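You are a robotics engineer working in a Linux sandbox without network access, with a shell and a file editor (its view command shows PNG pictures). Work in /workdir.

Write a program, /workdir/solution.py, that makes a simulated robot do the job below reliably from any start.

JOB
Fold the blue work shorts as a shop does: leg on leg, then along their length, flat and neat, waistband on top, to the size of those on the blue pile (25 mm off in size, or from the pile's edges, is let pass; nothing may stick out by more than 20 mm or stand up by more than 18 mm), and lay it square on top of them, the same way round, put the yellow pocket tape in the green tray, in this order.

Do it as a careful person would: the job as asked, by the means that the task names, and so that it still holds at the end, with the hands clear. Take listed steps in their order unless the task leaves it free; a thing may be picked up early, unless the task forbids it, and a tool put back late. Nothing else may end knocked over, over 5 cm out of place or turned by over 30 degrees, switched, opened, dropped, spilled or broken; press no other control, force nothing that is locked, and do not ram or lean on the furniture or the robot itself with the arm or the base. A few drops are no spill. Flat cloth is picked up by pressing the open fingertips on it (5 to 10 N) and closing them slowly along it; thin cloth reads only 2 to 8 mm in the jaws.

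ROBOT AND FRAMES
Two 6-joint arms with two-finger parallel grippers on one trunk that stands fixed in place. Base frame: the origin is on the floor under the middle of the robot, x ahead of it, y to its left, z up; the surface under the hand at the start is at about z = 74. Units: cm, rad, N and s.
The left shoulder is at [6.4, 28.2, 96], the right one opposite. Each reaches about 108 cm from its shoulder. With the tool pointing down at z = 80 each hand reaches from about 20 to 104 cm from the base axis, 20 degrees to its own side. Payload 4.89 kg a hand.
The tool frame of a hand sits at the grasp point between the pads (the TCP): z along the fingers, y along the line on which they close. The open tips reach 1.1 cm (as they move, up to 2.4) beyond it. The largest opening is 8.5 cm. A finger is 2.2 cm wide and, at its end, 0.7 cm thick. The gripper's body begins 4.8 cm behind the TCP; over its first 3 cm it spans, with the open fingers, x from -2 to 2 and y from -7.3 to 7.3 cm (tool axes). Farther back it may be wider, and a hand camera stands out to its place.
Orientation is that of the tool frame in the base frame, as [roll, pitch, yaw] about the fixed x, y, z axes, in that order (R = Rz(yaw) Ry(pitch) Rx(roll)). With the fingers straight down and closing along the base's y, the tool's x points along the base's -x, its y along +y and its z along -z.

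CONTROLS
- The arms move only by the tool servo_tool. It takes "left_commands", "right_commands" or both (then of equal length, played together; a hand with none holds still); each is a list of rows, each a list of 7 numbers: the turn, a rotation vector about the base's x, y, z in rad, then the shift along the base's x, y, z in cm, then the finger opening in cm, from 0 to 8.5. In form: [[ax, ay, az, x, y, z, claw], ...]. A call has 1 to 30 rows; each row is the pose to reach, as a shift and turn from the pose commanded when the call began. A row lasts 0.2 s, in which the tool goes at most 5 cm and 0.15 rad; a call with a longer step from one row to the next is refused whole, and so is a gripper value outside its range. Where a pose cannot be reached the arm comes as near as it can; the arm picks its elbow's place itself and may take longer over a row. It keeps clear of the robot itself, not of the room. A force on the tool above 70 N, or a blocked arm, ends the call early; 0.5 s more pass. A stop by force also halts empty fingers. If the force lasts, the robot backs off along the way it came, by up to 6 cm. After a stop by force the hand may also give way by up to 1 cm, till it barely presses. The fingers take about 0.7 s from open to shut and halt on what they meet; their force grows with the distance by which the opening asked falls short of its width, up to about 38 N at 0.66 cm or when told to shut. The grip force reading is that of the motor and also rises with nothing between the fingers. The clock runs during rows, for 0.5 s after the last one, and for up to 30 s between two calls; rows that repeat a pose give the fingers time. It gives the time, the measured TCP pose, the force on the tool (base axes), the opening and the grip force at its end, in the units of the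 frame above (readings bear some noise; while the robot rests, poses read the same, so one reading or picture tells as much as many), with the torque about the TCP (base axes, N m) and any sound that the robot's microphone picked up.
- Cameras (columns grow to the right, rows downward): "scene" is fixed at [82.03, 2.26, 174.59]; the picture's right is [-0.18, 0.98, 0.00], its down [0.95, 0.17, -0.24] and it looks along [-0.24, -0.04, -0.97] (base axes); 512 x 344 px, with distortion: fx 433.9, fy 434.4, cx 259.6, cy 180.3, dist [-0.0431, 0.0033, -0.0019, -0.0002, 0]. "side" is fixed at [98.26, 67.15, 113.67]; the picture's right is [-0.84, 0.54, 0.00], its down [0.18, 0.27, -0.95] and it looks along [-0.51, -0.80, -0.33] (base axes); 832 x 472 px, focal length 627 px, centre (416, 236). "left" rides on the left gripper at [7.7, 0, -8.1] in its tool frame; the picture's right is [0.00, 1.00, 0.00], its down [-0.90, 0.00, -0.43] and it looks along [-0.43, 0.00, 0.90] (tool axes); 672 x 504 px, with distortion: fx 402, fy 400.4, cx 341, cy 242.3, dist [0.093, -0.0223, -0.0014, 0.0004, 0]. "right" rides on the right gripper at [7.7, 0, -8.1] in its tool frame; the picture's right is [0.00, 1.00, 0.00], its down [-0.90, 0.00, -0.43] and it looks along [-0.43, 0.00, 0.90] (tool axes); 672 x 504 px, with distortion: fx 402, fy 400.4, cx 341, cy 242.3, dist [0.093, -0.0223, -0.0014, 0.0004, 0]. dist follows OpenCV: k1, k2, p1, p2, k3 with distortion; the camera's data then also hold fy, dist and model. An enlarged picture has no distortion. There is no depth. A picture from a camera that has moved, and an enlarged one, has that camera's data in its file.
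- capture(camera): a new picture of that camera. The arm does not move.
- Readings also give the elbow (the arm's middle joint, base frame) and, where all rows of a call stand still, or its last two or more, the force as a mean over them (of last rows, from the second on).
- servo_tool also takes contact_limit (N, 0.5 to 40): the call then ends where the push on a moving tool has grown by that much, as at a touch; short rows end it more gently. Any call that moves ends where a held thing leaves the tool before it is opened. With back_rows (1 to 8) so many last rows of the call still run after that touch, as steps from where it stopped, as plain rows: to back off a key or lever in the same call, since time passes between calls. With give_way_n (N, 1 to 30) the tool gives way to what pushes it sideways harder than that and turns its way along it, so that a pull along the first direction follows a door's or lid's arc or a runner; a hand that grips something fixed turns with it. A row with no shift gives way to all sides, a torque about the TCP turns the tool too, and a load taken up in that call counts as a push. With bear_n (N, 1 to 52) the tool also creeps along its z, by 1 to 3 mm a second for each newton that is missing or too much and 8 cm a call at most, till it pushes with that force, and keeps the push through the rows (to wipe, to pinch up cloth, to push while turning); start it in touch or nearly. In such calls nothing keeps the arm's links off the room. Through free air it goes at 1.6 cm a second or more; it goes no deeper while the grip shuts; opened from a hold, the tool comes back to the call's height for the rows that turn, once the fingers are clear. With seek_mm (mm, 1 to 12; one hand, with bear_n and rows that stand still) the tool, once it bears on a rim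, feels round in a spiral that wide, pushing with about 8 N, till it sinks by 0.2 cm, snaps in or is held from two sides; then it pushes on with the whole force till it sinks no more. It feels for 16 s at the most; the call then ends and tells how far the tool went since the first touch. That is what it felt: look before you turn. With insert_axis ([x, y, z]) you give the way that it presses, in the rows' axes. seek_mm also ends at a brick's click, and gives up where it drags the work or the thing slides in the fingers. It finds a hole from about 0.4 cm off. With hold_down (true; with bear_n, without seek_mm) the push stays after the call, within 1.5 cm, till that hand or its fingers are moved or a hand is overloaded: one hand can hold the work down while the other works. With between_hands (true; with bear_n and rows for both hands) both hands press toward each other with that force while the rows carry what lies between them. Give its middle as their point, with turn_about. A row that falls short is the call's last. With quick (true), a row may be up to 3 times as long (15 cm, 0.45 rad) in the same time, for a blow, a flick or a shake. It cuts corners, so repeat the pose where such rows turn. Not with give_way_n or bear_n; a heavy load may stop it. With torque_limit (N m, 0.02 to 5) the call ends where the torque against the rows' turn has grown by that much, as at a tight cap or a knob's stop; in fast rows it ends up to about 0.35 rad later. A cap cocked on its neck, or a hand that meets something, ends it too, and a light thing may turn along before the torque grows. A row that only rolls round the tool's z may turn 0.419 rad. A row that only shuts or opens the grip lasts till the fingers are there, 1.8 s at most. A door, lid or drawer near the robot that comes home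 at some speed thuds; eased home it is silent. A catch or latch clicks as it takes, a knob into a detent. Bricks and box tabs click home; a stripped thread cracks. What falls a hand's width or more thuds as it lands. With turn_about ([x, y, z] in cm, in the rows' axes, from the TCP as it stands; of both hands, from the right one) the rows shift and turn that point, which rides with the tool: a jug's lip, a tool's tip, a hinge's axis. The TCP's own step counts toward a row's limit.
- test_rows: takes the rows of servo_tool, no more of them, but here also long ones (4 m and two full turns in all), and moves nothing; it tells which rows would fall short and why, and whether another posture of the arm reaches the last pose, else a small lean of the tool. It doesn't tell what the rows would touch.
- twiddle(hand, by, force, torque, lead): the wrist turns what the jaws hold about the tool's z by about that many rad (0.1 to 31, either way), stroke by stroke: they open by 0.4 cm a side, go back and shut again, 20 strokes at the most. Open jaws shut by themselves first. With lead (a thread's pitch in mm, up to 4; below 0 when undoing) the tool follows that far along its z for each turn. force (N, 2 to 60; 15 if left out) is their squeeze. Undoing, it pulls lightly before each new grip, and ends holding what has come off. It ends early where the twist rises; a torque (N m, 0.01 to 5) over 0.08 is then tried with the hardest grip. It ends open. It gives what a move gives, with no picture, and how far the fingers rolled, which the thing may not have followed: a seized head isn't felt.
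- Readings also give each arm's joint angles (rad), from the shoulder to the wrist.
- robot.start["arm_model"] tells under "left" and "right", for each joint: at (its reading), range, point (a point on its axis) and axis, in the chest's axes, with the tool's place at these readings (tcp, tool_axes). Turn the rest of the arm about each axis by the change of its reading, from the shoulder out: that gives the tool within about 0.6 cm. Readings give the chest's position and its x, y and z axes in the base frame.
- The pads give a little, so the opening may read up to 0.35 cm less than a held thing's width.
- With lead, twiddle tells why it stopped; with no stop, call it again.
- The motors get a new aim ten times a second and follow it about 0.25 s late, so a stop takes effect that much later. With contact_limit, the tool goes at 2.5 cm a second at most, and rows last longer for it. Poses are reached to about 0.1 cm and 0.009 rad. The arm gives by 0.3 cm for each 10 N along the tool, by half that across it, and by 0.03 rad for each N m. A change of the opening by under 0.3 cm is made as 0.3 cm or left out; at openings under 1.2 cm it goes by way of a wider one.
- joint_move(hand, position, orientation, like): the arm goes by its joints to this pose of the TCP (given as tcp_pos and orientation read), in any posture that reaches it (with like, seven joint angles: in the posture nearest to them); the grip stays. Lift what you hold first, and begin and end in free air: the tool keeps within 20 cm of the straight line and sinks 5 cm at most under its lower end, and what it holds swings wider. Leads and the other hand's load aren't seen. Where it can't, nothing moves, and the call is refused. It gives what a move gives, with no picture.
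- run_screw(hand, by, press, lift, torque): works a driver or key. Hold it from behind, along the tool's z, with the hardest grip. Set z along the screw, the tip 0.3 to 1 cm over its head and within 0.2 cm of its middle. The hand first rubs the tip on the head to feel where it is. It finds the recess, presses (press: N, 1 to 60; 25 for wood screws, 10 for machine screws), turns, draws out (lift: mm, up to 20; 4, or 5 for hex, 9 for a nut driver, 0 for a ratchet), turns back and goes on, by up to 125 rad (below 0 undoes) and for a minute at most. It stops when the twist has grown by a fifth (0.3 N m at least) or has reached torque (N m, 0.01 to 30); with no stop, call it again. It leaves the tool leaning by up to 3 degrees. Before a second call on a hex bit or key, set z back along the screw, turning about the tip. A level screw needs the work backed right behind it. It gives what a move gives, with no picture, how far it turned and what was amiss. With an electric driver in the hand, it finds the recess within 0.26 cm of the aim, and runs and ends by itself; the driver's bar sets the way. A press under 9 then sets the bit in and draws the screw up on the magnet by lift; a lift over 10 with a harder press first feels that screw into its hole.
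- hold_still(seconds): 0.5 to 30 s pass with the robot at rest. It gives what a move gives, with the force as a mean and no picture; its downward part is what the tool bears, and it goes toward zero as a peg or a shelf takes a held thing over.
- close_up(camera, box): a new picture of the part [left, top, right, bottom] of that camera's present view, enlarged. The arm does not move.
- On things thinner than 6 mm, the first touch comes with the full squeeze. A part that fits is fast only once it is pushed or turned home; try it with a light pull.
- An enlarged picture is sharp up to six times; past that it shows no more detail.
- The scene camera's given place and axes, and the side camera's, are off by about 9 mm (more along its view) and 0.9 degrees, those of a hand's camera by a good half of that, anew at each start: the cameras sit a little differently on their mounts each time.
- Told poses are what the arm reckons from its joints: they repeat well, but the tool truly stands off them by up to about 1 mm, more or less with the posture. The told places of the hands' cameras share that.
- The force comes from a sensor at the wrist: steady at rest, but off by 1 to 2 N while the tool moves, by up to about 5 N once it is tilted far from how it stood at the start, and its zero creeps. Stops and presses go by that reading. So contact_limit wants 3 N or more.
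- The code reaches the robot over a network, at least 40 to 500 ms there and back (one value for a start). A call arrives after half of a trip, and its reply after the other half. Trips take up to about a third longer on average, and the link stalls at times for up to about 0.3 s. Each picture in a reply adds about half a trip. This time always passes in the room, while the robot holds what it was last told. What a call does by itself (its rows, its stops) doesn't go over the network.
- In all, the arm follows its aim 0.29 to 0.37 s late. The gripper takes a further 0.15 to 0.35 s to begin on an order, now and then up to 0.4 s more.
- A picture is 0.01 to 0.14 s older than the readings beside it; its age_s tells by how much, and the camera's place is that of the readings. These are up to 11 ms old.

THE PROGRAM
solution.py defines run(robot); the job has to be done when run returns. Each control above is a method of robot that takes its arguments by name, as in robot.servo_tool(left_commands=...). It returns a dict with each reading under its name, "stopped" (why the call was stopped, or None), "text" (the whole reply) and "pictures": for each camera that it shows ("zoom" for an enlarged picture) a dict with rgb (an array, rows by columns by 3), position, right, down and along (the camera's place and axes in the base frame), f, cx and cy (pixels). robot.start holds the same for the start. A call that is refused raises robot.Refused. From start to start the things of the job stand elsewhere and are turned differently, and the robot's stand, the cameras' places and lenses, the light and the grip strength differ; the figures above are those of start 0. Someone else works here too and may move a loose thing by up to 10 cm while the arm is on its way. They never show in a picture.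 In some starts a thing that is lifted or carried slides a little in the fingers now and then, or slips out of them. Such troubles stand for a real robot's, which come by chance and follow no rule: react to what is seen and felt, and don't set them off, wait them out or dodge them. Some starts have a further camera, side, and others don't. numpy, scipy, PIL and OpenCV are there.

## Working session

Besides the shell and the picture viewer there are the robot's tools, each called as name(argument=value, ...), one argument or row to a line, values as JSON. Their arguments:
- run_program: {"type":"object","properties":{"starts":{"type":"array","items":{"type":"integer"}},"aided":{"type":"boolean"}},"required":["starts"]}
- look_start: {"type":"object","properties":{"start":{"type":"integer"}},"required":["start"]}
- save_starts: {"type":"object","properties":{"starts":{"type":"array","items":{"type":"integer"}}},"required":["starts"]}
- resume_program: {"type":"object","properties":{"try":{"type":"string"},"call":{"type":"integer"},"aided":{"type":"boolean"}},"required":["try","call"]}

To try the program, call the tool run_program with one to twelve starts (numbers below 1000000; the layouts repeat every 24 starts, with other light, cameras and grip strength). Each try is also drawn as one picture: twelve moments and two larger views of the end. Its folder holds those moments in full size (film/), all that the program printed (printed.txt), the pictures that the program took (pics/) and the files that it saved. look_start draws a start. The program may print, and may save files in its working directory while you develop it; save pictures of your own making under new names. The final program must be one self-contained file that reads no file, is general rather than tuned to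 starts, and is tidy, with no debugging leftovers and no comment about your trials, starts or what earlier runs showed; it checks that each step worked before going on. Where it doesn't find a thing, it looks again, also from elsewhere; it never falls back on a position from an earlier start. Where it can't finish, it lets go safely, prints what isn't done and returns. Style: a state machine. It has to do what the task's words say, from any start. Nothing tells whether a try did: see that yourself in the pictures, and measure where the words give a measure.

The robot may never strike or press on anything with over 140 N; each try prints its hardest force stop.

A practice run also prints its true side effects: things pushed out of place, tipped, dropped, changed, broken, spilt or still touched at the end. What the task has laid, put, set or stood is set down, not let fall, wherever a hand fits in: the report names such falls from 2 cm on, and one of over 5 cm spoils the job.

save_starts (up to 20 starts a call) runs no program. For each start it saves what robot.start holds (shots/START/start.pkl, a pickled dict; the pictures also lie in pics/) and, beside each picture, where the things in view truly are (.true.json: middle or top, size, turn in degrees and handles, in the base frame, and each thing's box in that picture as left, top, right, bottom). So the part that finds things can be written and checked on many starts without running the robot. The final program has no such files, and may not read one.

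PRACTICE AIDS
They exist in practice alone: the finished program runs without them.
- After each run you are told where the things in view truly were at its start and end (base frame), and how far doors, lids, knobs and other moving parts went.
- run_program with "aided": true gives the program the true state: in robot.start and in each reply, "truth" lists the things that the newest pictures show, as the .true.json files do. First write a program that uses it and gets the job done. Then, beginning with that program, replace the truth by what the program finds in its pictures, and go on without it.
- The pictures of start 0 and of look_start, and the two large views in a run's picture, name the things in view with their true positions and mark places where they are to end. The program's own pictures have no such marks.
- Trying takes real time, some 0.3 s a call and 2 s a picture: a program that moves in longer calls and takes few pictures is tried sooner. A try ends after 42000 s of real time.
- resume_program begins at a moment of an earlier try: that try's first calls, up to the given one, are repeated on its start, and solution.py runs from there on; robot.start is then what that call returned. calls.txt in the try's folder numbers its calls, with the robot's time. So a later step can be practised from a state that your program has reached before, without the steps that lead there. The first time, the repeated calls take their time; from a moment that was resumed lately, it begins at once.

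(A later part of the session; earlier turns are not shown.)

```bash
cd /workdir; cat dev/core.py
```

```text
"""Folds the work shorts onto their pile, then puts the pocket tape in the tray.

Lengths are in cm and angles in degrees, in the robot's base frame.
"""
from collections import Counter, namedtuple
from enum import Enum, auto
from itertools import product

import cv2
import numpy as np
from scipy.ndimage import map_coordinates
from scipy.optimize import least_squares
from scipy.spatial.transform import Rotation

HANDS = ("left", "right")
SIDE = {"left": 1.0, "right": -1.0}
OTHER = {"left": "right", "right": "left"}
TABLE_Z = 74.0
UP = np.array([0.0, 0.0, 1.0])
DOWN = np.diag([-1.0, 1.0, -1.0])
WIDE = 8.5
FINGERTIP = 2.4

WAIST, RISE, HIP, LENGTH = 37.6, 28.7, 27.3, 46.5
HALF_SHORTS = np.array([(0.0, 0.0), (0.0, WAIST / 2), (-27.0, HIP), (-LENGTH, 29.7), (-LENGTH, 5.5), (-RISE, 0.0)])
TAPE_LABEL_Z = TABLE_Z + 2.6
TAPE_GRIP_Z = TABLE_Z + 2.5
TRAY_MIDDLE_Z = TABLE_Z + 1.2
TRAY_OUTLINE = np.array([(-7.0, -4.3), (7.0, -4.3), (7.0, 4.3), (-7.0, 4.3)])
PILE_SIZE = np.array([26.9, 30.6])
PILE_TOP = TABLE_Z + 3.2
PILE_OUTLINE = np.array([(0.0, -0.2), (26.9, 0.0), (26.9, 19.0), (23.0, 19.0), (19.4, 21.2), (19.4, 28.8),
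                         (18.0, 28.9), (17.9, 30.4), (4.0, 29.0), (0.0, 27.3)])


# ---------------------------------------------------------------- geometry

def first(items):
    """The first item that is there, or None."""
    return next((item for item in items if item is not None), None)


def unit(v):
    v = np.asarray(v, float)
    return v / max(np.linalg.norm(v), 1e-9)


def dist(a, b):
    return float(np.linalg.norm(np.asarray(a, float) - b))


def mix(a, b, share):
    return a + share * (b - a)


def heading(v):
    return float(np.degrees(np.arctan2(v[1], v[0])))


def direction(degrees):
    return np.array([np.cos(np.radians(degrees)), np.sin(np.radians(degrees))])


def left_of(v):
    return np.array([-v[1], v[0]])


def wrap(degrees, period=360.0):
    return (degrees + period / 2) % period - period / 2


def at(xy, z):
    return np.array([xy[0], xy[1], z], float)


def turn(axis, degrees):
    return Rotation.from_rotvec(unit(axis) * np.radians(degrees)).as_matrix()


def tool(yaw, tilt=0.0, towards=None):
    """Fingers down and turned by yaw, then their tips swung by tilt towards a heading."""
    axis = at(-left_of(direction(yaw if towards is None else towards)), 0.0)
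    return turn(axis, tilt) @ turn(UP, yaw) @ DOWN


def finger_reach(opening):
    """How far the fingertips stand beyond the TCP."""
    return FINGERTIP - 0.017 * opening ** 2


class Arm:
    """Closed-form reach and link positions of one arm."""

    OFFSET, UPPER, FORE, WRIST, TOOL = 13.3, 42.5, 39.2, 10.0, 24.2

    def __init__(self, start, hand):
        self.side = SIDE[hand]
        self.base = np.add(start["arm_model"][hand]["point"][0], start["chest position"])

    def azimuth(self, pos):
        d = np.asarray(pos[:2], float) - self.base[:2]
        return heading(d) + self.side * np.degrees(np.arcsin(self.OFFSET / max(np.linalg.norm(d), 14.0)))

    def wrist(self, pos, rot):
        centre = pos - self.TOOL * rot[:, 2]
        normal = at(left_of(direction(self.azimuth(centre))), 0.0)
        axis = unit(np.cross(rot[:, 2], normal))
        return centre, normal, axis, centre - self.WRIST * axis + self.side * self.OFFSET * normal

    def roll(self, pose):
        """How far the last joint is turned from the middle of its range."""
        axis = self.wrist(pose.pos, pose.rot)[2]
        return heading((-axis @ pose.rot[:, 0], axis @ pose.rot[:, 1]))

    def reaches(self, pos, rot, spare=1.5):
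        _, normal, axis, wrist = self.wrist(pos, rot)
        return (17.0 < dist(wrist, self.base) < self.UPPER + self.FORE - spare
                and abs(normal @ rot[:, 2]) < 0.9 and axis @ rot[:, 0] < 0.9)

    def leaning_path(self, tips, rot, spare=1.5):
        """Poses with the shut fingertips at the tips, all swung out or in from rot as little as the reach asks."""
        axis = at(-left_of(direction(self.azimuth(tips[-1]))), 0.0)
        for tilt in sorted(np.arange(-50.0, 100.0, 2.5), key=abs):
            leaned = turn(axis, tilt) @ rot
            if leaned[2, 2] < 0.2 and all(self.reaches(tip - FINGERTIP * leaned[:, 2], leaned, spare) for tip in tips[::-1]):
                return [Pose(tip - FINGERTIP * leaned[:, 2], leaned) for tip in tips]
        return None

    def leaning(self, tip, rot):
        return first(self.leaning_path([tip], rot) or [])

    def spheres(self, pos, rot):
        """Centres and radii of balls that cover the arm and its hand."""
        centre, normal, axis, wrist = self.wrist(pos, rot)
        line, span = unit(wrist - self.base), dist(wrist, self.base)
        along = (self.UPPER ** 2 - self.FORE ** 2 + span ** 2) / (2 * span)
        elbow = self.base + along * line + np.sqrt(max(self.UPPER ** 2 - along ** 2, 0)) * np.cross(line, normal)
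        inward = -self.side * self.OFFSET * normal
        links = [(self.base + inward, elbow + inward, 7.5), (elbow + inward, elbow, 7.5), (elbow, wrist, 6.5),
                 (wrist, wrist + inward, 6.5), (wrist + inward - 3 * axis, centre, 6.5),
                 (centre - 3 * rot[:, 2], pos - 12 * rot[:, 2], 6.0),
                 (pos + rot @ [0, -5, -7], pos + rot @ [0, 5, -7], 4.0),
                 (pos + rot @ [0, -4, -1], pos + rot @ [0, 4, -1], 3.0),
                 (pos + rot @ [4, 0, -12], pos + rot @ [8, 0, -9], 4.0)]
        parts = [np.linspace([*a, r], [*b, r], int(dist(a, b) / 3) + 2) for a, b, r in links]
        return np.vstack(parts)


# ---------------------------------------------------------------- motion

class Trouble(Exception):
    """A step did not go as planned; the state machine decides how to go on."""


class Pose(namedtuple("Pose", "pos rot grip", defaults=(None, None, None))):

    @property
    def tip(self):
        return self.pos + FINGERTIP * self.rot[:, 2]


class Move:
    """Rows of 0.2 s for one or both hands, put together leg by leg and then played."""

    def __init__(self, body):
        self.body = body
        self.rows = [dict(body.aim)]
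        self.hands = set()

    def end(self, hand):
        return self.rows[-1][hand]

    def to(self, goals, step=4.5, rows=1, smooth=False):
        """A straight leg to the goals; what a goal leaves out stays as it is."""
        legs = {}
        for hand, goal in goals.items():
            start = self.end(hand)
            shift = np.zeros(3) if goal.pos is None else goal.pos - start.pos
            spin = np.zeros(3) if goal.rot is None else Rotation.from_matrix(goal.rot @ start.rot.T).as_rotvec()
            legs[hand] = start, shift, spin, 0.0 if goal.grip is None else goal.grip - start.grip
            rows = max(rows, np.linalg.norm(shift) / step, np.linalg.norm(spin) / (0.03 * max(step, 4.5)))
        count = int(np.ceil(rows * (1.5 if smooth else 1.0) - 1e-6))
        for s in np.arange(1, count + 1) / count:
            s = s * s * (3 - 2 * s) if smooth else s
            self.rows.append({**self.rows[-1], **{
                hand: Pose(start.pos + s * shift, Rotation.from_rotvec(s * spin).as_matrix() @ start.rot, start.grip + s * widen)
                for hand, (start, shift, spin, widen) in legs.items()}})
        self.hands.update(goals)
        return self

    def shift(self, hands, by, grip=None, **pace):
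        return self.to({h: Pose(self.end(h).pos + by, None, grip) for h in hands}, **pace)

    def wait(self, hands, rows, grip=None):
        """Stays in place but for a hair's breadth, as rows that stand still would each wait for the fingers."""
        for row in range(rows):
            self.to({h: Pose(self.end(h).pos + (0.12 * (-1) ** row, 0.0, 0.0), None,
                             None if grip is None else mix(self.end(h).grip, grip, 1 / (rows - row))) for h in hands})
        return self

    def run(self, **options):
        stopped = self.play(**options)
        if stopped:
            raise Trouble(stopped)

    def play(self, **options):
        """Returns why the robot stopped early, or None."""
        body, todo = self.body, self.rows[1:]
        while todo:
            rows = {h: np.array([self.command(body.aim[h], row[h]) for row in todo[:30]]) for h in self.hands}
            turned = np.max([np.linalg.norm(r[:, :3], axis=1) for r in rows.values()], axis=0)
            count = max(int(np.cumprod(turned < 2.0).sum()), 1)
            steps = np.vstack([np.diff(r[:count], axis=0, prepend=0.0) for r in rows.values()])
            quick = np.linalg.norm(steps[:, 3:6], axis=1).max() > 4.98 or np.linalg.norm(steps[:, :3], axis=1).max() > 0.149
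            commands = {h + "_commands": np.round(r[:count], 4).tolist() for h, r in rows.items()}
            body.state = body.robot.servo_tool(**commands, **options, **({"quick": True} if quick else {}))
            last, todo = todo[count - 1], todo[count:]
            for hand in self.hands:
                body.aim[hand] = Pose(body.pos(hand), body.rot(hand), last[hand].grip)
            if body.state["stopped"]:
                return body.state["stopped"]
            if any(dist(body.pos(h), last[h].pos) > 2.5 or dist(body.rot(h), last[h].rot) > 0.12 for h in self.hands):
                return "an arm fell short"
        return None

    @staticmethod
    def command(base, pose):
        return [*Rotation.from_matrix(pose.rot @ base.rot.T).as_rotvec(), *(pose.pos - base.pos), np.clip(pose.grip, 0.0, WIDE)]


class Body:
    """The robot's two hands: where they are, and what they see."""

    CAMERA = np.array([7.7, 0.0, -8.1])
    SIGHT = 21.0

    def __init__(self, robot):
        self.robot = robot
        self.state = robot.start
        self.arm = {h: Arm(robot.start, h) for h in HANDS}
        self.mounting = {}
        self.aim = {h: Pose(self.pos(h), self.rot(h), WIDE if self.opening(h) > 1.6 else 0.0) for h in HANDS}

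    def pos(self, hand):
        return np.array(self.state[hand + "_tcp_pos"], float)

    def rot(self, hand):
        return Rotation.from_euler("xyz", self.state[hand + "_orientation"]).as_matrix()

    def opening(self, hand):
        return self.state[hand + "_opening"]

    def move(self):
        return Move(self)

    def gap(self, poses):
        """The least distance between the two arms."""
        a, b = (self.arm[h].spheres(poses[h].pos, poses[h].rot) for h in HANDS)
        return float((np.linalg.norm(a[:, None, :3] - b[:, :3], axis=2) - a[:, None, 3] - b[:, 3]).min())

    def viewpoint(self, hand, target, distance, yaw=None):
        """The most upright pose from which the camera sees a place on the table clear of the fingers."""
        arm = self.arm[hand]
        azimuth = arm.azimuth(target)
        side = at(left_of(direction(azimuth if yaw is None else yaw)), 0.0)
        for slant in np.radians(sorted(np.arange(-40.0, 70.0, 4.0), key=lambda s: abs(s - 1.0))):
            sight = at(np.sin(slant) * direction(azimuth), -np.cos(slant))
            y = unit(side - (side @ sight) * sight)
            z = turn(y, self.SIGHT) @ sight
            rot = np.column_stack([np.cross(y, z), y, z])
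            pos = at(target, TABLE_Z) - distance * sight - rot @ self.CAMERA
            if arm.reaches(pos, rot):
                return Pose(pos, rot, WIDE)
        raise Trouble("no view of that place")

    def capture(self, camera):
        """A picture, with the parts that the robot itself hides marked."""
        pic = remounted(self.robot.capture(camera=camera)["pictures"][camera], self.mounting.get(camera, np.zeros(6)))
        hidden = robot_mask(pic, camera, {h: (self.arm[h], self.pos(h), self.rot(h), self.opening(h)) for h in HANDS})
        return {**pic, "camera": camera, "hidden": hidden}


# ---------------------------------------------------------------- pictures

def camera_axes(pic):
    return np.array([pic["right"], pic["down"], pic["along"]], float).T


def remounted(pic, error):
    """The picture with its camera shifted and turned by the error, in the camera's own axes."""
    axes = camera_axes(pic)
    right, down, along = (axes @ Rotation.from_rotvec(error[3:], degrees=True).as_matrix()).T
    return {**pic, "position": pic["position"] + axes @ error[:3], "right": right, "down": down, "along": along}


def mounting_error(sightings):
    """The camera's error that makes its sightings of one mark agree, and the worst miss that is left."""
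    def misses(x):
        found = []
        for pic, point in sightings:
            moved = remounted(pic, x[:6])
            ray = camera_axes(moved) @ camera_axes(pic).T @ (point - pic["position"])
            found.append((moved["position"] + ray * (point[2] - moved["position"][2]) / ray[2])[:2] - x[6:])
        return np.ravel(found)

    fit = least_squares(lambda x: np.r_[misses(x) / 0.15, x[:6] / 0.5], np.r_[np.zeros(6), sightings[-1][1][:2]]).x
    return fit[:6], np.abs(misses(fit)).max()


def project(pic, points):
    d = np.asarray(points, np.float32) - np.float32(pic["position"])
    depth = d @ np.float32(pic["along"])
    safe = np.maximum(depth, 0.5)
    x, y = d @ np.float32(pic["right"]) / safe, d @ np.float32(pic["down"]) / safe
    k1, k2, p1, p2, _ = pic.get("dist", np.zeros(5))
    r2 = np.minimum(x * x + y * y, 1.5)
    gain = 1 + r2 * (k1 + r2 * k2)
    u = pic["cx"] + pic["f"] * (x * gain + 2 * p1 * x * y + p2 * (r2 + 2 * x * x))
    v = pic["cy"] + pic.get("fy", pic["f"]) * (y * gain + 2 * p2 * x * y + p1 * (r2 + 2 * y * y))
    return np.stack([u, v], -1).astype(np.float32), depth


def robot_mask(pic, camera, hands):
    mask = np.zeros(pic["rgb"].shape[:2], np.uint8)
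    for hand, (arm, pos, rot, opening) in hands.items():
        if hand == camera:
            for side in (-1, 1):
                inner, end = opening / 2 - 0.5, finger_reach(opening) + 0.3
                finger = [(x, side * y, z) for x in (-1.65, 1.65) for y, z in
                          ((inner, end), (inner + 2.0, end), (inner + 4.1, -3.5), (inner - 0.6, -5.0), (inner + 4.1, -5.0))]
                pixels, _ = project(pic, pos + np.array(finger) @ rot.T)
                cv2.fillConvexPoly(mask, cv2.convexHull(pixels.astype(np.int32)), 1)
        else:
            balls = arm.spheres(pos, rot)
            for pixel, depth, radius in zip(*project(pic, balls[:, :3]), balls[:, 3]):
                if depth > 8.0:
                    cv2.circle(mask, (int(pixel[0]), int(pixel[1])), int(1.15 * pic["f"] * radius / depth), 1, -1)
    return mask.astype(bool)


class Grid:
    """Square cells over the table's plane: columns run along x, rows along y."""

    CELL = 0.25
    ORIGIN = np.array([5.0, -80.0])
    SHAPE = (660, 540)
    XY = ORIGIN + CELL * np.dstack(np.meshgrid(np.arange(SHAPE[1]), np.arange(SHAPE[0])))

    @classmethod
    def cells(cls, xy):
        return np.round((np.asarray(xy) - cls.ORIGIN) / cls.CELL).astype(np.int32)

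    @classmethod
    def fill(cls, polygon):
        return cv2.fillPoly(np.zeros(cls.SHAPE, np.uint8), [cls.cells(polygon)], 1).astype(bool)
< truncated lines 356-406 >
...emap(pic["rgb"], pixels, None, cv2.INTER_LINEAR)
        free = np.uint8(~pic["hidden"])
        free[:2] = free[-2:] = free[:, :2] = free[:, -2:] = 0
        self.seen = cv2.remap(free, pixels, None, cv2.INTER_NEAREST).astype(bool) & (depth > 1.0)
        colour = np.log(cv2.GaussianBlur(rgb.astype(np.float32), (0, 0), 0.8) + 3.0)
        where = self.seen if table is None else self.seen & table
        samples = colour[where][::7] if where.sum() > 700 else colour.reshape(-1, 3)[::7]
        warm = 2 * samples[:, 0] - samples[:, 2]
        white = np.median(samples[warm >= np.percentile(warm, 85)], axis=0)
        colour -= white
        self.light = colour[..., 0]
        self.green = colour[..., 1] - colour[..., 0]
        self.blue = colour[..., 2] - colour[..., 0]
        grey = np.log(cv2.GaussianBlur(pic["rgb"].astype(np.float32).sum(2), (0, 0), 0.7) + 10.0)
        self.grey = cv2.GaussianBlur(cv2.remap(grey, pixels, None, cv2.INTER_LINEAR), (0, 0), 0.8)

    def table(self):
        return self.seen & (self.light > -0.42) & (np.abs(self.blue) < 0.12) & (np.abs(self.green) < 0.07)

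    def cloth(self):
        return (self.seen & (self.blue - 0.2 * self.light > 0.3) & (self.blue > -0.1) & (self.light < -0.3)
                & (self.green < 0.72 * self.blue + 0.08))

    def yellow(self):
        return self.seen & (self.blue < -0.55) & (self.green < 0.1) & (self.green > -0.4) & (self.light > -0.9)

    def tray(self):
        return self.seen & (self.green > 0.4) & (self.green - self.blue > 0.3)


def cloth_in(views):
    """Cells that some view shows as cloth and none as bare table."""
    return np.any([v.cloth() for v in views], axis=0) & ~np.any([v.table() for v in views], axis=0)


def best_span(values):
    """First and last index of the run with the largest sum."""
    total = np.r_[0.0, np.cumsum(values)]
    last = int(np.argmax(total - np.minimum.accumulate(total)))
    return int(np.argmin(total[:last + 1])), last


def best_path(gain, bend):
    """For each row the column of the path that gathers the most gain, where a step sideways costs bend."""
    total, steps = gain[0], []
    for row in gain[1:]:
        ways = np.array([np.r_[-np.inf, total[:-1]] - bend, total, np.r_[total[1:], -np.inf] - bend])
        total = ways.max(0) + row
        steps.append(ways.argmax(0) - 1)
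    path = [int(total.argmax())]
    for step in steps[::-1]:
        path.insert(0, path[0] + step[path[0]])
    return np.arange(len(gain)), np.array(path)


class Table:
    """The rectangle of the table top; inward points from its near edge to its far edge."""

    def __init__(self, views):
        votes = np.zeros(Grid.SHAPE, np.float32)
        for v in views:
            plain = v.table()
            votes += np.where(plain, np.clip(1.4 + 5 * v.light, -0.3, 1), np.where(v.cloth() | v.tray(), -0.05, -1.0)) * v.seen
        votes = np.clip(votes, -1, 1) - 0.02
        parts = Grid.blobs(Grid.morph(votes > 0.5, cv2.MORPH_OPEN, 1.5), 1500.0)
        if not parts:
            raise Trouble("the table is not in view")
        (cx, cy), (w, h), angle = cv2.minAreaRect(Grid.outline(parts[0]).astype(np.float32))
        angle += 90.0 if w > h else 0.0
        angle += 180.0 if direction(angle) @ (cx, cy) < 0 else 0.0
        fits = [self.fit(votes, np.array([cx, cy]), angle + change) for change in np.arange(-6.0, 6.1, 0.5)]
        _, self.yaw, self.middle, self.half = max(fits, key=lambda f: f[0])
        self.yaw = wrap(self.yaw)
        self.inward = direction(self.yaw)
        self.across = left_of(self.inward)
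        self.mask = self.clearance(Grid.XY) > 0.0

    @staticmethod
    def fit(votes, middle, yaw):
        steps = np.arange(-80.0, 80.0, 0.5)
        axes = np.array([direction(yaw), left_of(direction(yaw))])
        cut = Grid.read(votes, middle + steps[:, None, None] * axes[0] + steps[None, :, None] * axes[1])
        rows, cols = (130, 190), (90, 230)
        for _ in range(3):
            rows = best_span(cut[:, cols[0]:cols[1]].sum(1))
            cols = best_span(cut[rows[0]:rows[1]].sum(0))
        spans = np.array([rows, cols]) * 0.5 - 80.25
        return cut[rows[0]:rows[1], cols[0]:cols[1]].sum(), yaw, middle + spans.mean(1) @ axes, np.diff(spans)[:, 0] / 2

    def clearance(self, xy):
        """How far a point lies inside the nearest edge."""
        d = np.asarray(xy) - self.middle
        return np.minimum(self.half[0] - np.abs(d @ self.inward), self.half[1] - np.abs(d @ self.across))


def inward_at(mask, point, radius=5.0):
    inside = Grid.XY[mask]
    return unit(inside[np.linalg.norm(inside - point, axis=1) < radius].mean(0) - point)


def corners(mask, radius=4.0):
    """Convex corners of an outline, the sharpest first, as (tip, inward direction, opening angle)."""
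    size = 2 * int(radius / Grid.CELL) + 1
    disc = cv2.getStructuringElement(cv2.MORPH_ELLIPSE, (size, size)).astype(np.float32)
    line = Grid.outline(mask)
    angle = 360.0 * Grid.read(cv2.filter2D(mask.astype(np.float32), -1, disc / disc.sum()), line)
    found = []
    for k in np.argsort(angle):
        if angle[k] > 150.0:
            break
        if all(dist(line[k], tip) > 1.5 * radius for tip, _, _ in found):
            found.append((line[k], inward_at(mask, line[k]), float(angle[k])))
    return found


class Frame:
    """Axes of a thing on the table: a runs along its length, b to the right of that."""

    def __init__(self, origin, yaw):
        self.origin, self.yaw = np.asarray(origin, float), yaw
        self.a = direction(yaw)
        self.b = -left_of(self.a)

    def place(self, ab):
        return self.origin + np.asarray(ab, float) @ np.array([self.a, self.b])

    def local(self, xy):
        return (np.asarray(xy) - self.origin) @ np.array([self.a, self.b]).T

    def moved(self, ab):
        return Frame(self.place(ab), self.yaw)

    def along(self, points, weights=None):
        """The frame shifted sideways and turned so that its a axis runs through the points."""
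        slope, offset = np.polyfit(*self.local(points).T, 1, w=weights)
        return Frame(self.place((0.0, offset)), self.yaw - np.degrees(np.arctan(slope)))


def patch(a_range, b_range, count=8):
    return np.array([(a, b) for a in np.linspace(*a_range, count) for b in np.linspace(*b_range, count)])


def line_between(start, end, spacing=0.5):
    return np.linspace(start, end, int(dist(start, end) / spacing) + 2)


def along_outline(polygon, spacing=1.0):
    return np.vstack([line_between(p, q, spacing)[:-1] for p, q in zip(polygon, np.roll(polygon, -1, axis=0))])


def whole_part(view, mask, table, least, most):
    """The largest part of the mask on the table, if its area is right and all of it is in the picture."""
    parts = Grid.blobs(Grid.morph(mask & (table.clearance(Grid.XY) > -1.0), cv2.MORPH_CLOSE, 0.5), least)
    return next((part for part in parts if Grid.area(part) < most and view.seen[Grid.morph(part, cv2.MORPH_DILATE, 0.5)].all()), None)


def find_tape(pic, table):
    view = TopView(pic, TAPE_LABEL_Z, table.mask)
    part = whole_part(view, view.yellow(), table, 8.0, 50.0)
    if part is None or table.clearance(Grid.XY[part].mean(0)) < 1.0 or np.ptp(Grid.XY[part], axis=0).max() > 10.0:
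        return None
    label = part & (view.light < -0.7) & (view.blue > -0.3)
    return Frame(Grid.XY[label if Grid.area(label) > 2.0 else part].mean(0), table.yaw)


def find_tray(pic, table):
    view = TopView(pic, TRAY_MIDDLE_Z, table.mask)
    part = whole_part(view, view.tray(), table, 70.0, 250.0)
    if part is None:
        return None
    middle, (w, h), angle = cv2.minAreaRect(Grid.outline(part).astype(np.float32))
    return Frame(middle, angle + (90.0 if h > w else 0.0))


def find_pile(pics, table):
    """The pile's frame, from the corner where its fold meets its straight side."""
    views = [TopView(pic, PILE_TOP - 0.6, table.mask) for pic in pics]
    cloth = Grid.morph(cloth_in(views) & (table.clearance(Grid.XY) > -2.0), cv2.MORPH_CLOSE, 0.5)
    votes = (cloth.astype(np.float32) - (np.any([v.table() for v in views], axis=0) & ~cloth))[::4, ::4]
    middle, best = PILE_SIZE / 2, (-np.inf,)
    for yaw in range(0, 360, 6):
        shape = np.round(Frame((25, 25), yaw).place(PILE_OUTLINE - middle) * 16).astype(np.int32)
        inside = cv2.fillPoly(np.zeros((51, 51), np.uint8), [shape], 1, shift=4)
        ring = cv2.dilate(inside, np.ones((5, 5), np.uint8)) - inside
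        score = cv2.filter2D(votes, -1, (inside / inside.sum() - ring / ring.sum()).astype(np.float32) / 2)
        cell = np.unravel_index(np.argmax(score), score.shape)
        best = max(best, (score[cell], yaw, *Grid.XY[::4, ::4][cell]))
    if best[0] < 0.7:
        return None
    outside, rim = Grid.outside(cloth), along_outline(PILE_OUTLINE) - middle
    start = np.array(best[1:])
    fit = least_squares(lambda p: outside(Frame(p[1:] + start[1:] - 10.0, p[0] + start[0] - 10.0).place(rim)), [10.0] * 3,
                        loss="cauchy", f_scale=0.5, diff_step=0.01).x + start - 10.0
    return Frame(fit[1:], wrap(fit[0])).moved(-middle)


def far_edge(pic, pile, table):
    """How far the cloth reaches ahead, in lanes along the pile's length; NaN in lanes that are hidden."""
    view, ahead = TopView(pic, PILE_TOP, table.mask), np.arange(22.0, 40.0, 0.25)
    lanes = pile.place(np.dstack(np.meshgrid(ahead, np.arange(4.0, 14.1))))
    cloth, bare = Grid.read(view.cloth(), lanes) & (table.clearance(lanes) > 1.0), Grid.read(view.seen & ~view.cloth(), lanes)
    ends = [best_span(lane)[1] for lane in cloth * 1.0 - bare]
    return np.array([ahead[end - 1] if end and lane[end:end + 6].any() else np.nan for end, lane in zip(ends, bare | (table.clearance(lanes) < 1.0))])


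def stack_fault(pic, pile, table):
    """What is amiss with the shorts on the pile, or None."""
    view = TopView(pic, PILE_TOP + 0.8, table.mask)
    shape = Grid.fill(pile.place(PILE_OUTLINE))
    cloth = Grid.morph(view.cloth() & (table.clearance(Grid.XY) > 1.5), cv2.MORPH_OPEN, 0.5)
    stack = first(part for part in Grid.blobs(cloth, 300.0) if (part & shape).any())
    if stack is None:
        raise Trouble("the pile is not in view")
    if np.max(np.abs(pile.local(Grid.XY[stack]) - PILE_SIZE / 2) - PILE_SIZE / 2) > 2.3 or Grid.depth(~shape)[stack].max() > 3.5:
        return "the shorts stick out over the pile"
    grey = Grid.sample(view.grey, pile.place(np.dstack(np.meshgrid(np.arange(3.25, 25.3, 0.25), np.arange(2.5, 15.6, 0.5)))))
    ridge = np.clip(grey[:, 3:-3] - np.maximum(grey[:, :-6], grey[:, 6:]), -0.05, 0.2)
    return "a fold runs across the top of the shorts" if ridge[best_path(ridge, 0.004)].mean() > 0.07 else None


class Shorts:
    """The shorts as they lie on the table, seen from above."""

    def __init__(self, views, mask):
        self.views, self.mask = views, mask
        self.outside = Grid.outside(mask)
        self.outline = Grid.outline(mask)
        self.middle = Grid.XY[mask].mean(0)
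        self.area = Grid.area(mask)
        self.seen = np.any([view.seen for view in views], axis=0)

    def all_in_view(self, table):
        rim = Grid.morph(self.mask, cv2.MORPH_DILATE, 1.0) & ~self.mask & table.mask
        return bool(rim.any() and self.seen[rim].mean() > 0.95)

    def edge(self, start, way, most):
        """How far one goes from start before leaving the cloth."""
        steps = np.arange(0.0, most, 0.1)
        inside = self.outside(start + steps[:, None] * way) < 0.0
        return most if inside.all() else float(steps[np.argmin(inside)])

    def farthest(self, way):
        return self.outline[np.argmax(self.outline @ way)]

    def two_corners(self, frame, flare):
        """The left and the right corner of the end that the frame points to; with more flare, ones farther to the sides."""
        return [self.farthest(frame.a - SIDE[h] * flare * frame.b) for h in HANDS]

    def notch(self, start, end):
        """How far the cloth's edge recedes from the line between two points."""
        return float(self.outside(line_between(mix(start, end, 0.25), mix(start, end, 0.75))).max())

    def trace(self, frame, length, stray):
        """Follows a stitched line back from the frame's origin; gives its points and how plain each is."""
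        strip = frame.place(np.dstack(np.meshgrid(-np.arange(0.0, length, 0.5), np.arange(-stray - 0.5, stray + 0.51, 0.25), indexing="ij")))
        gain = 0.0
        for view in self.views:
            grey = Grid.sample(view.grey, strip)
            valley = np.minimum(grey[:, :-4], grey[:, 4:]) - grey[:, 2:-2]
            faint = np.maximum(grey[:, :-4], grey[:, 4:]) - grey[:, 2:-2] < 0.2
            gain = np.maximum(gain, np.clip((valley - 0.008) / 0.018, 0.0, 1.4) * faint * Grid.read(view.seen, strip[:, 2:-2]))
        path = best_path(gain, 0.3)
        return strip[:, 2:-2][path], np.minimum(gain[path], 1.0)

    def centre_seam(self, guess, slack):
        """Both ends of the centre seam, if the shorts lie open with their waist where the guess points."""
        left, right = self.two_corners(guess, 0.6)
        frame = Frame(mix(left, right, 0.5), heading(left - right) - 90.0)
        across = np.arange(-7.0, 7.1, 0.25)
        depths = np.array([15.0 + self.edge(frame.place((-15.0, b)), -frame.a, 25.0) for b in across])
        crotch = frame.place((-depths.min(), across[depths < depths.min() + 1.2].mean()))
        seam = Frame(frame.origin, heading(frame.origin - crotch))
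        points, plain = self.trace(seam.moved((-5.0, 0.0)), 8.0, 2.5)
        if plain.mean() > 0.6:
            seam = seam.moved((0.0, 0.6 * seam.local(points[:8])[:, 1].mean()))
        top = seam.place((self.edge(seam.place((-8.0, 0.0)), seam.a, 14.0) - 8.0, 0.0))
        misfits = abs(dist(left, right) - WAIST + 0.7) - 2.7, abs(dist(top, crotch) - RISE + 0.4) - 1.9, abs(frame.local(crotch)[1]) - 1.5
        return (top, crotch) if max(misfits) < slack else None

    def doubled(self, guess):
        """The frame at the waist's end of the fold of shorts that lie leg on leg."""
        frame = guess
        for _ in range(2):
            starts = frame.place([(a, 10.0) for a in np.arange(-26.0, -3.9, 1.0)])
            frame = frame.along([start - self.edge(start, -frame.b, 16.0) * frame.b for start in starts])
        ahead = np.median([self.edge(frame.place((-10.0, b)), frame.a, 18.0) for b in np.arange(2.0, 14.0)])
        return frame.moved((ahead - 10.0, 0.0))

    def covers(self, polygon, table, margin):
        """The share of a shape, but for a margin and what lies off the table, that is cloth."""
        core = (Grid.depth(Grid.fill(polygon)) > margin) & (table.clearance(Grid.XY) > 2.0) & self.seen
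        return float(self.mask[core].mean()) if core.any() else 0.0

    def beyond(self, polygon):
        """How far the cloth sticks out of a shape, and where."""
        out = Grid.read(Grid.depth(~Grid.fill(polygon)), self.outline)
        return float(out.max()), self.outline[np.argmax(out)]
```

```bash
cd /workdir; sed -n 354,410p dev/core.py
```

```text
    def fill(cls, polygon):
        return cv2.fillPoly(np.zeros(cls.SHAPE, np.uint8), [cls.cells(polygon)], 1).astype(bool)

    @classmethod
    def read(cls, image, xy):
        c = cls.cells(xy)
        return image[np.clip(c[..., 1], 0, cls.SHAPE[0] - 1), np.clip(c[..., 0], 0, cls.SHAPE[1] - 1)]

    @classmethod
    def sample(cls, image, xy):
        cells = (np.reshape(xy, (-1, 2)) - cls.ORIGIN) / cls.CELL
        return map_coordinates(image, cells.T[::-1], order=1, mode="nearest").reshape(np.shape(xy)[:-1])

    @classmethod
    def morph(cls, mask, operation, radius):
        size = 2 * int(round(radius / cls.CELL)) + 1
        disc = cv2.getStructuringElement(cv2.MORPH_ELLIPSE, (size, size))
        return cv2.morphologyEx(mask.astype(np.uint8), operation, disc).astype(bool)

    @classmethod
    def depth(cls, mask):
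        """How far each cell lies inside the mask."""
        return cls.CELL * cv2.distanceTransform(mask.astype(np.uint8), cv2.DIST_L2, 5)

    @classmethod
    def outside(cls, mask):
        """A function that gives how far points lie outside the mask; inside, it is below zero."""
        field = cls.depth(~mask) - cls.depth(mask)
        return lambda xy: cls.sample(field, xy)

    @classmethod
    def area(cls, mask):
        return float(mask.sum()) * cls.CELL ** 2

    @classmethod
    def blobs(cls, mask, least):
        """Connected parts of at least that area, the largest first, with their holes filled."""
        found, _ = cv2.findContours(mask.astype(np.uint8), cv2.RETR_EXTERNAL, cv2.CHAIN_APPROX_SIMPLE)
        found = sorted((c for c in found if cv2.contourArea(c) * cls.CELL ** 2 >= least), key=cv2.contourArea, reverse=True)
        return [cv2.fillPoly(np.zeros(cls.SHAPE, np.uint8), [c], 1).astype(bool) for c in found]

    @classmethod
    def outline(cls, mask):
        found, _ = cv2.findContours(mask.astype(np.uint8), cv2.RETR_EXTERNAL, cv2.CHAIN_APPROX_NONE)
        return cls.ORIGIN + cls.CELL * max(found, key=cv2.contourArea)[:, 0]


class TopView:
    """A picture laid onto a level plane, with its colours taken relative to the table's."""

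    def __init__(self, pic, z=TABLE_Z, table=None):
        pixels, depth = project(pic, np.dstack([Grid.XY, np.full(Grid.SHAPE, z)]))
        rgb = cv2.remap(pic["rgb"], pixels, None, cv2.INTER_LINEAR)
        free = np.uint8(~pic["hidden"])
        free[:2] = free[-2:] = free[:, :2] = free[:, -2:] = 0
        self.seen = cv2.remap(free, pixels, None, cv2.INTER_NEAREST).astype(bool) & (depth > 1.0)
        colour = np.log(cv2.GaussianBlur(rgb.astype(np.float32), (0, 0), 0.8) + 3.0)
```

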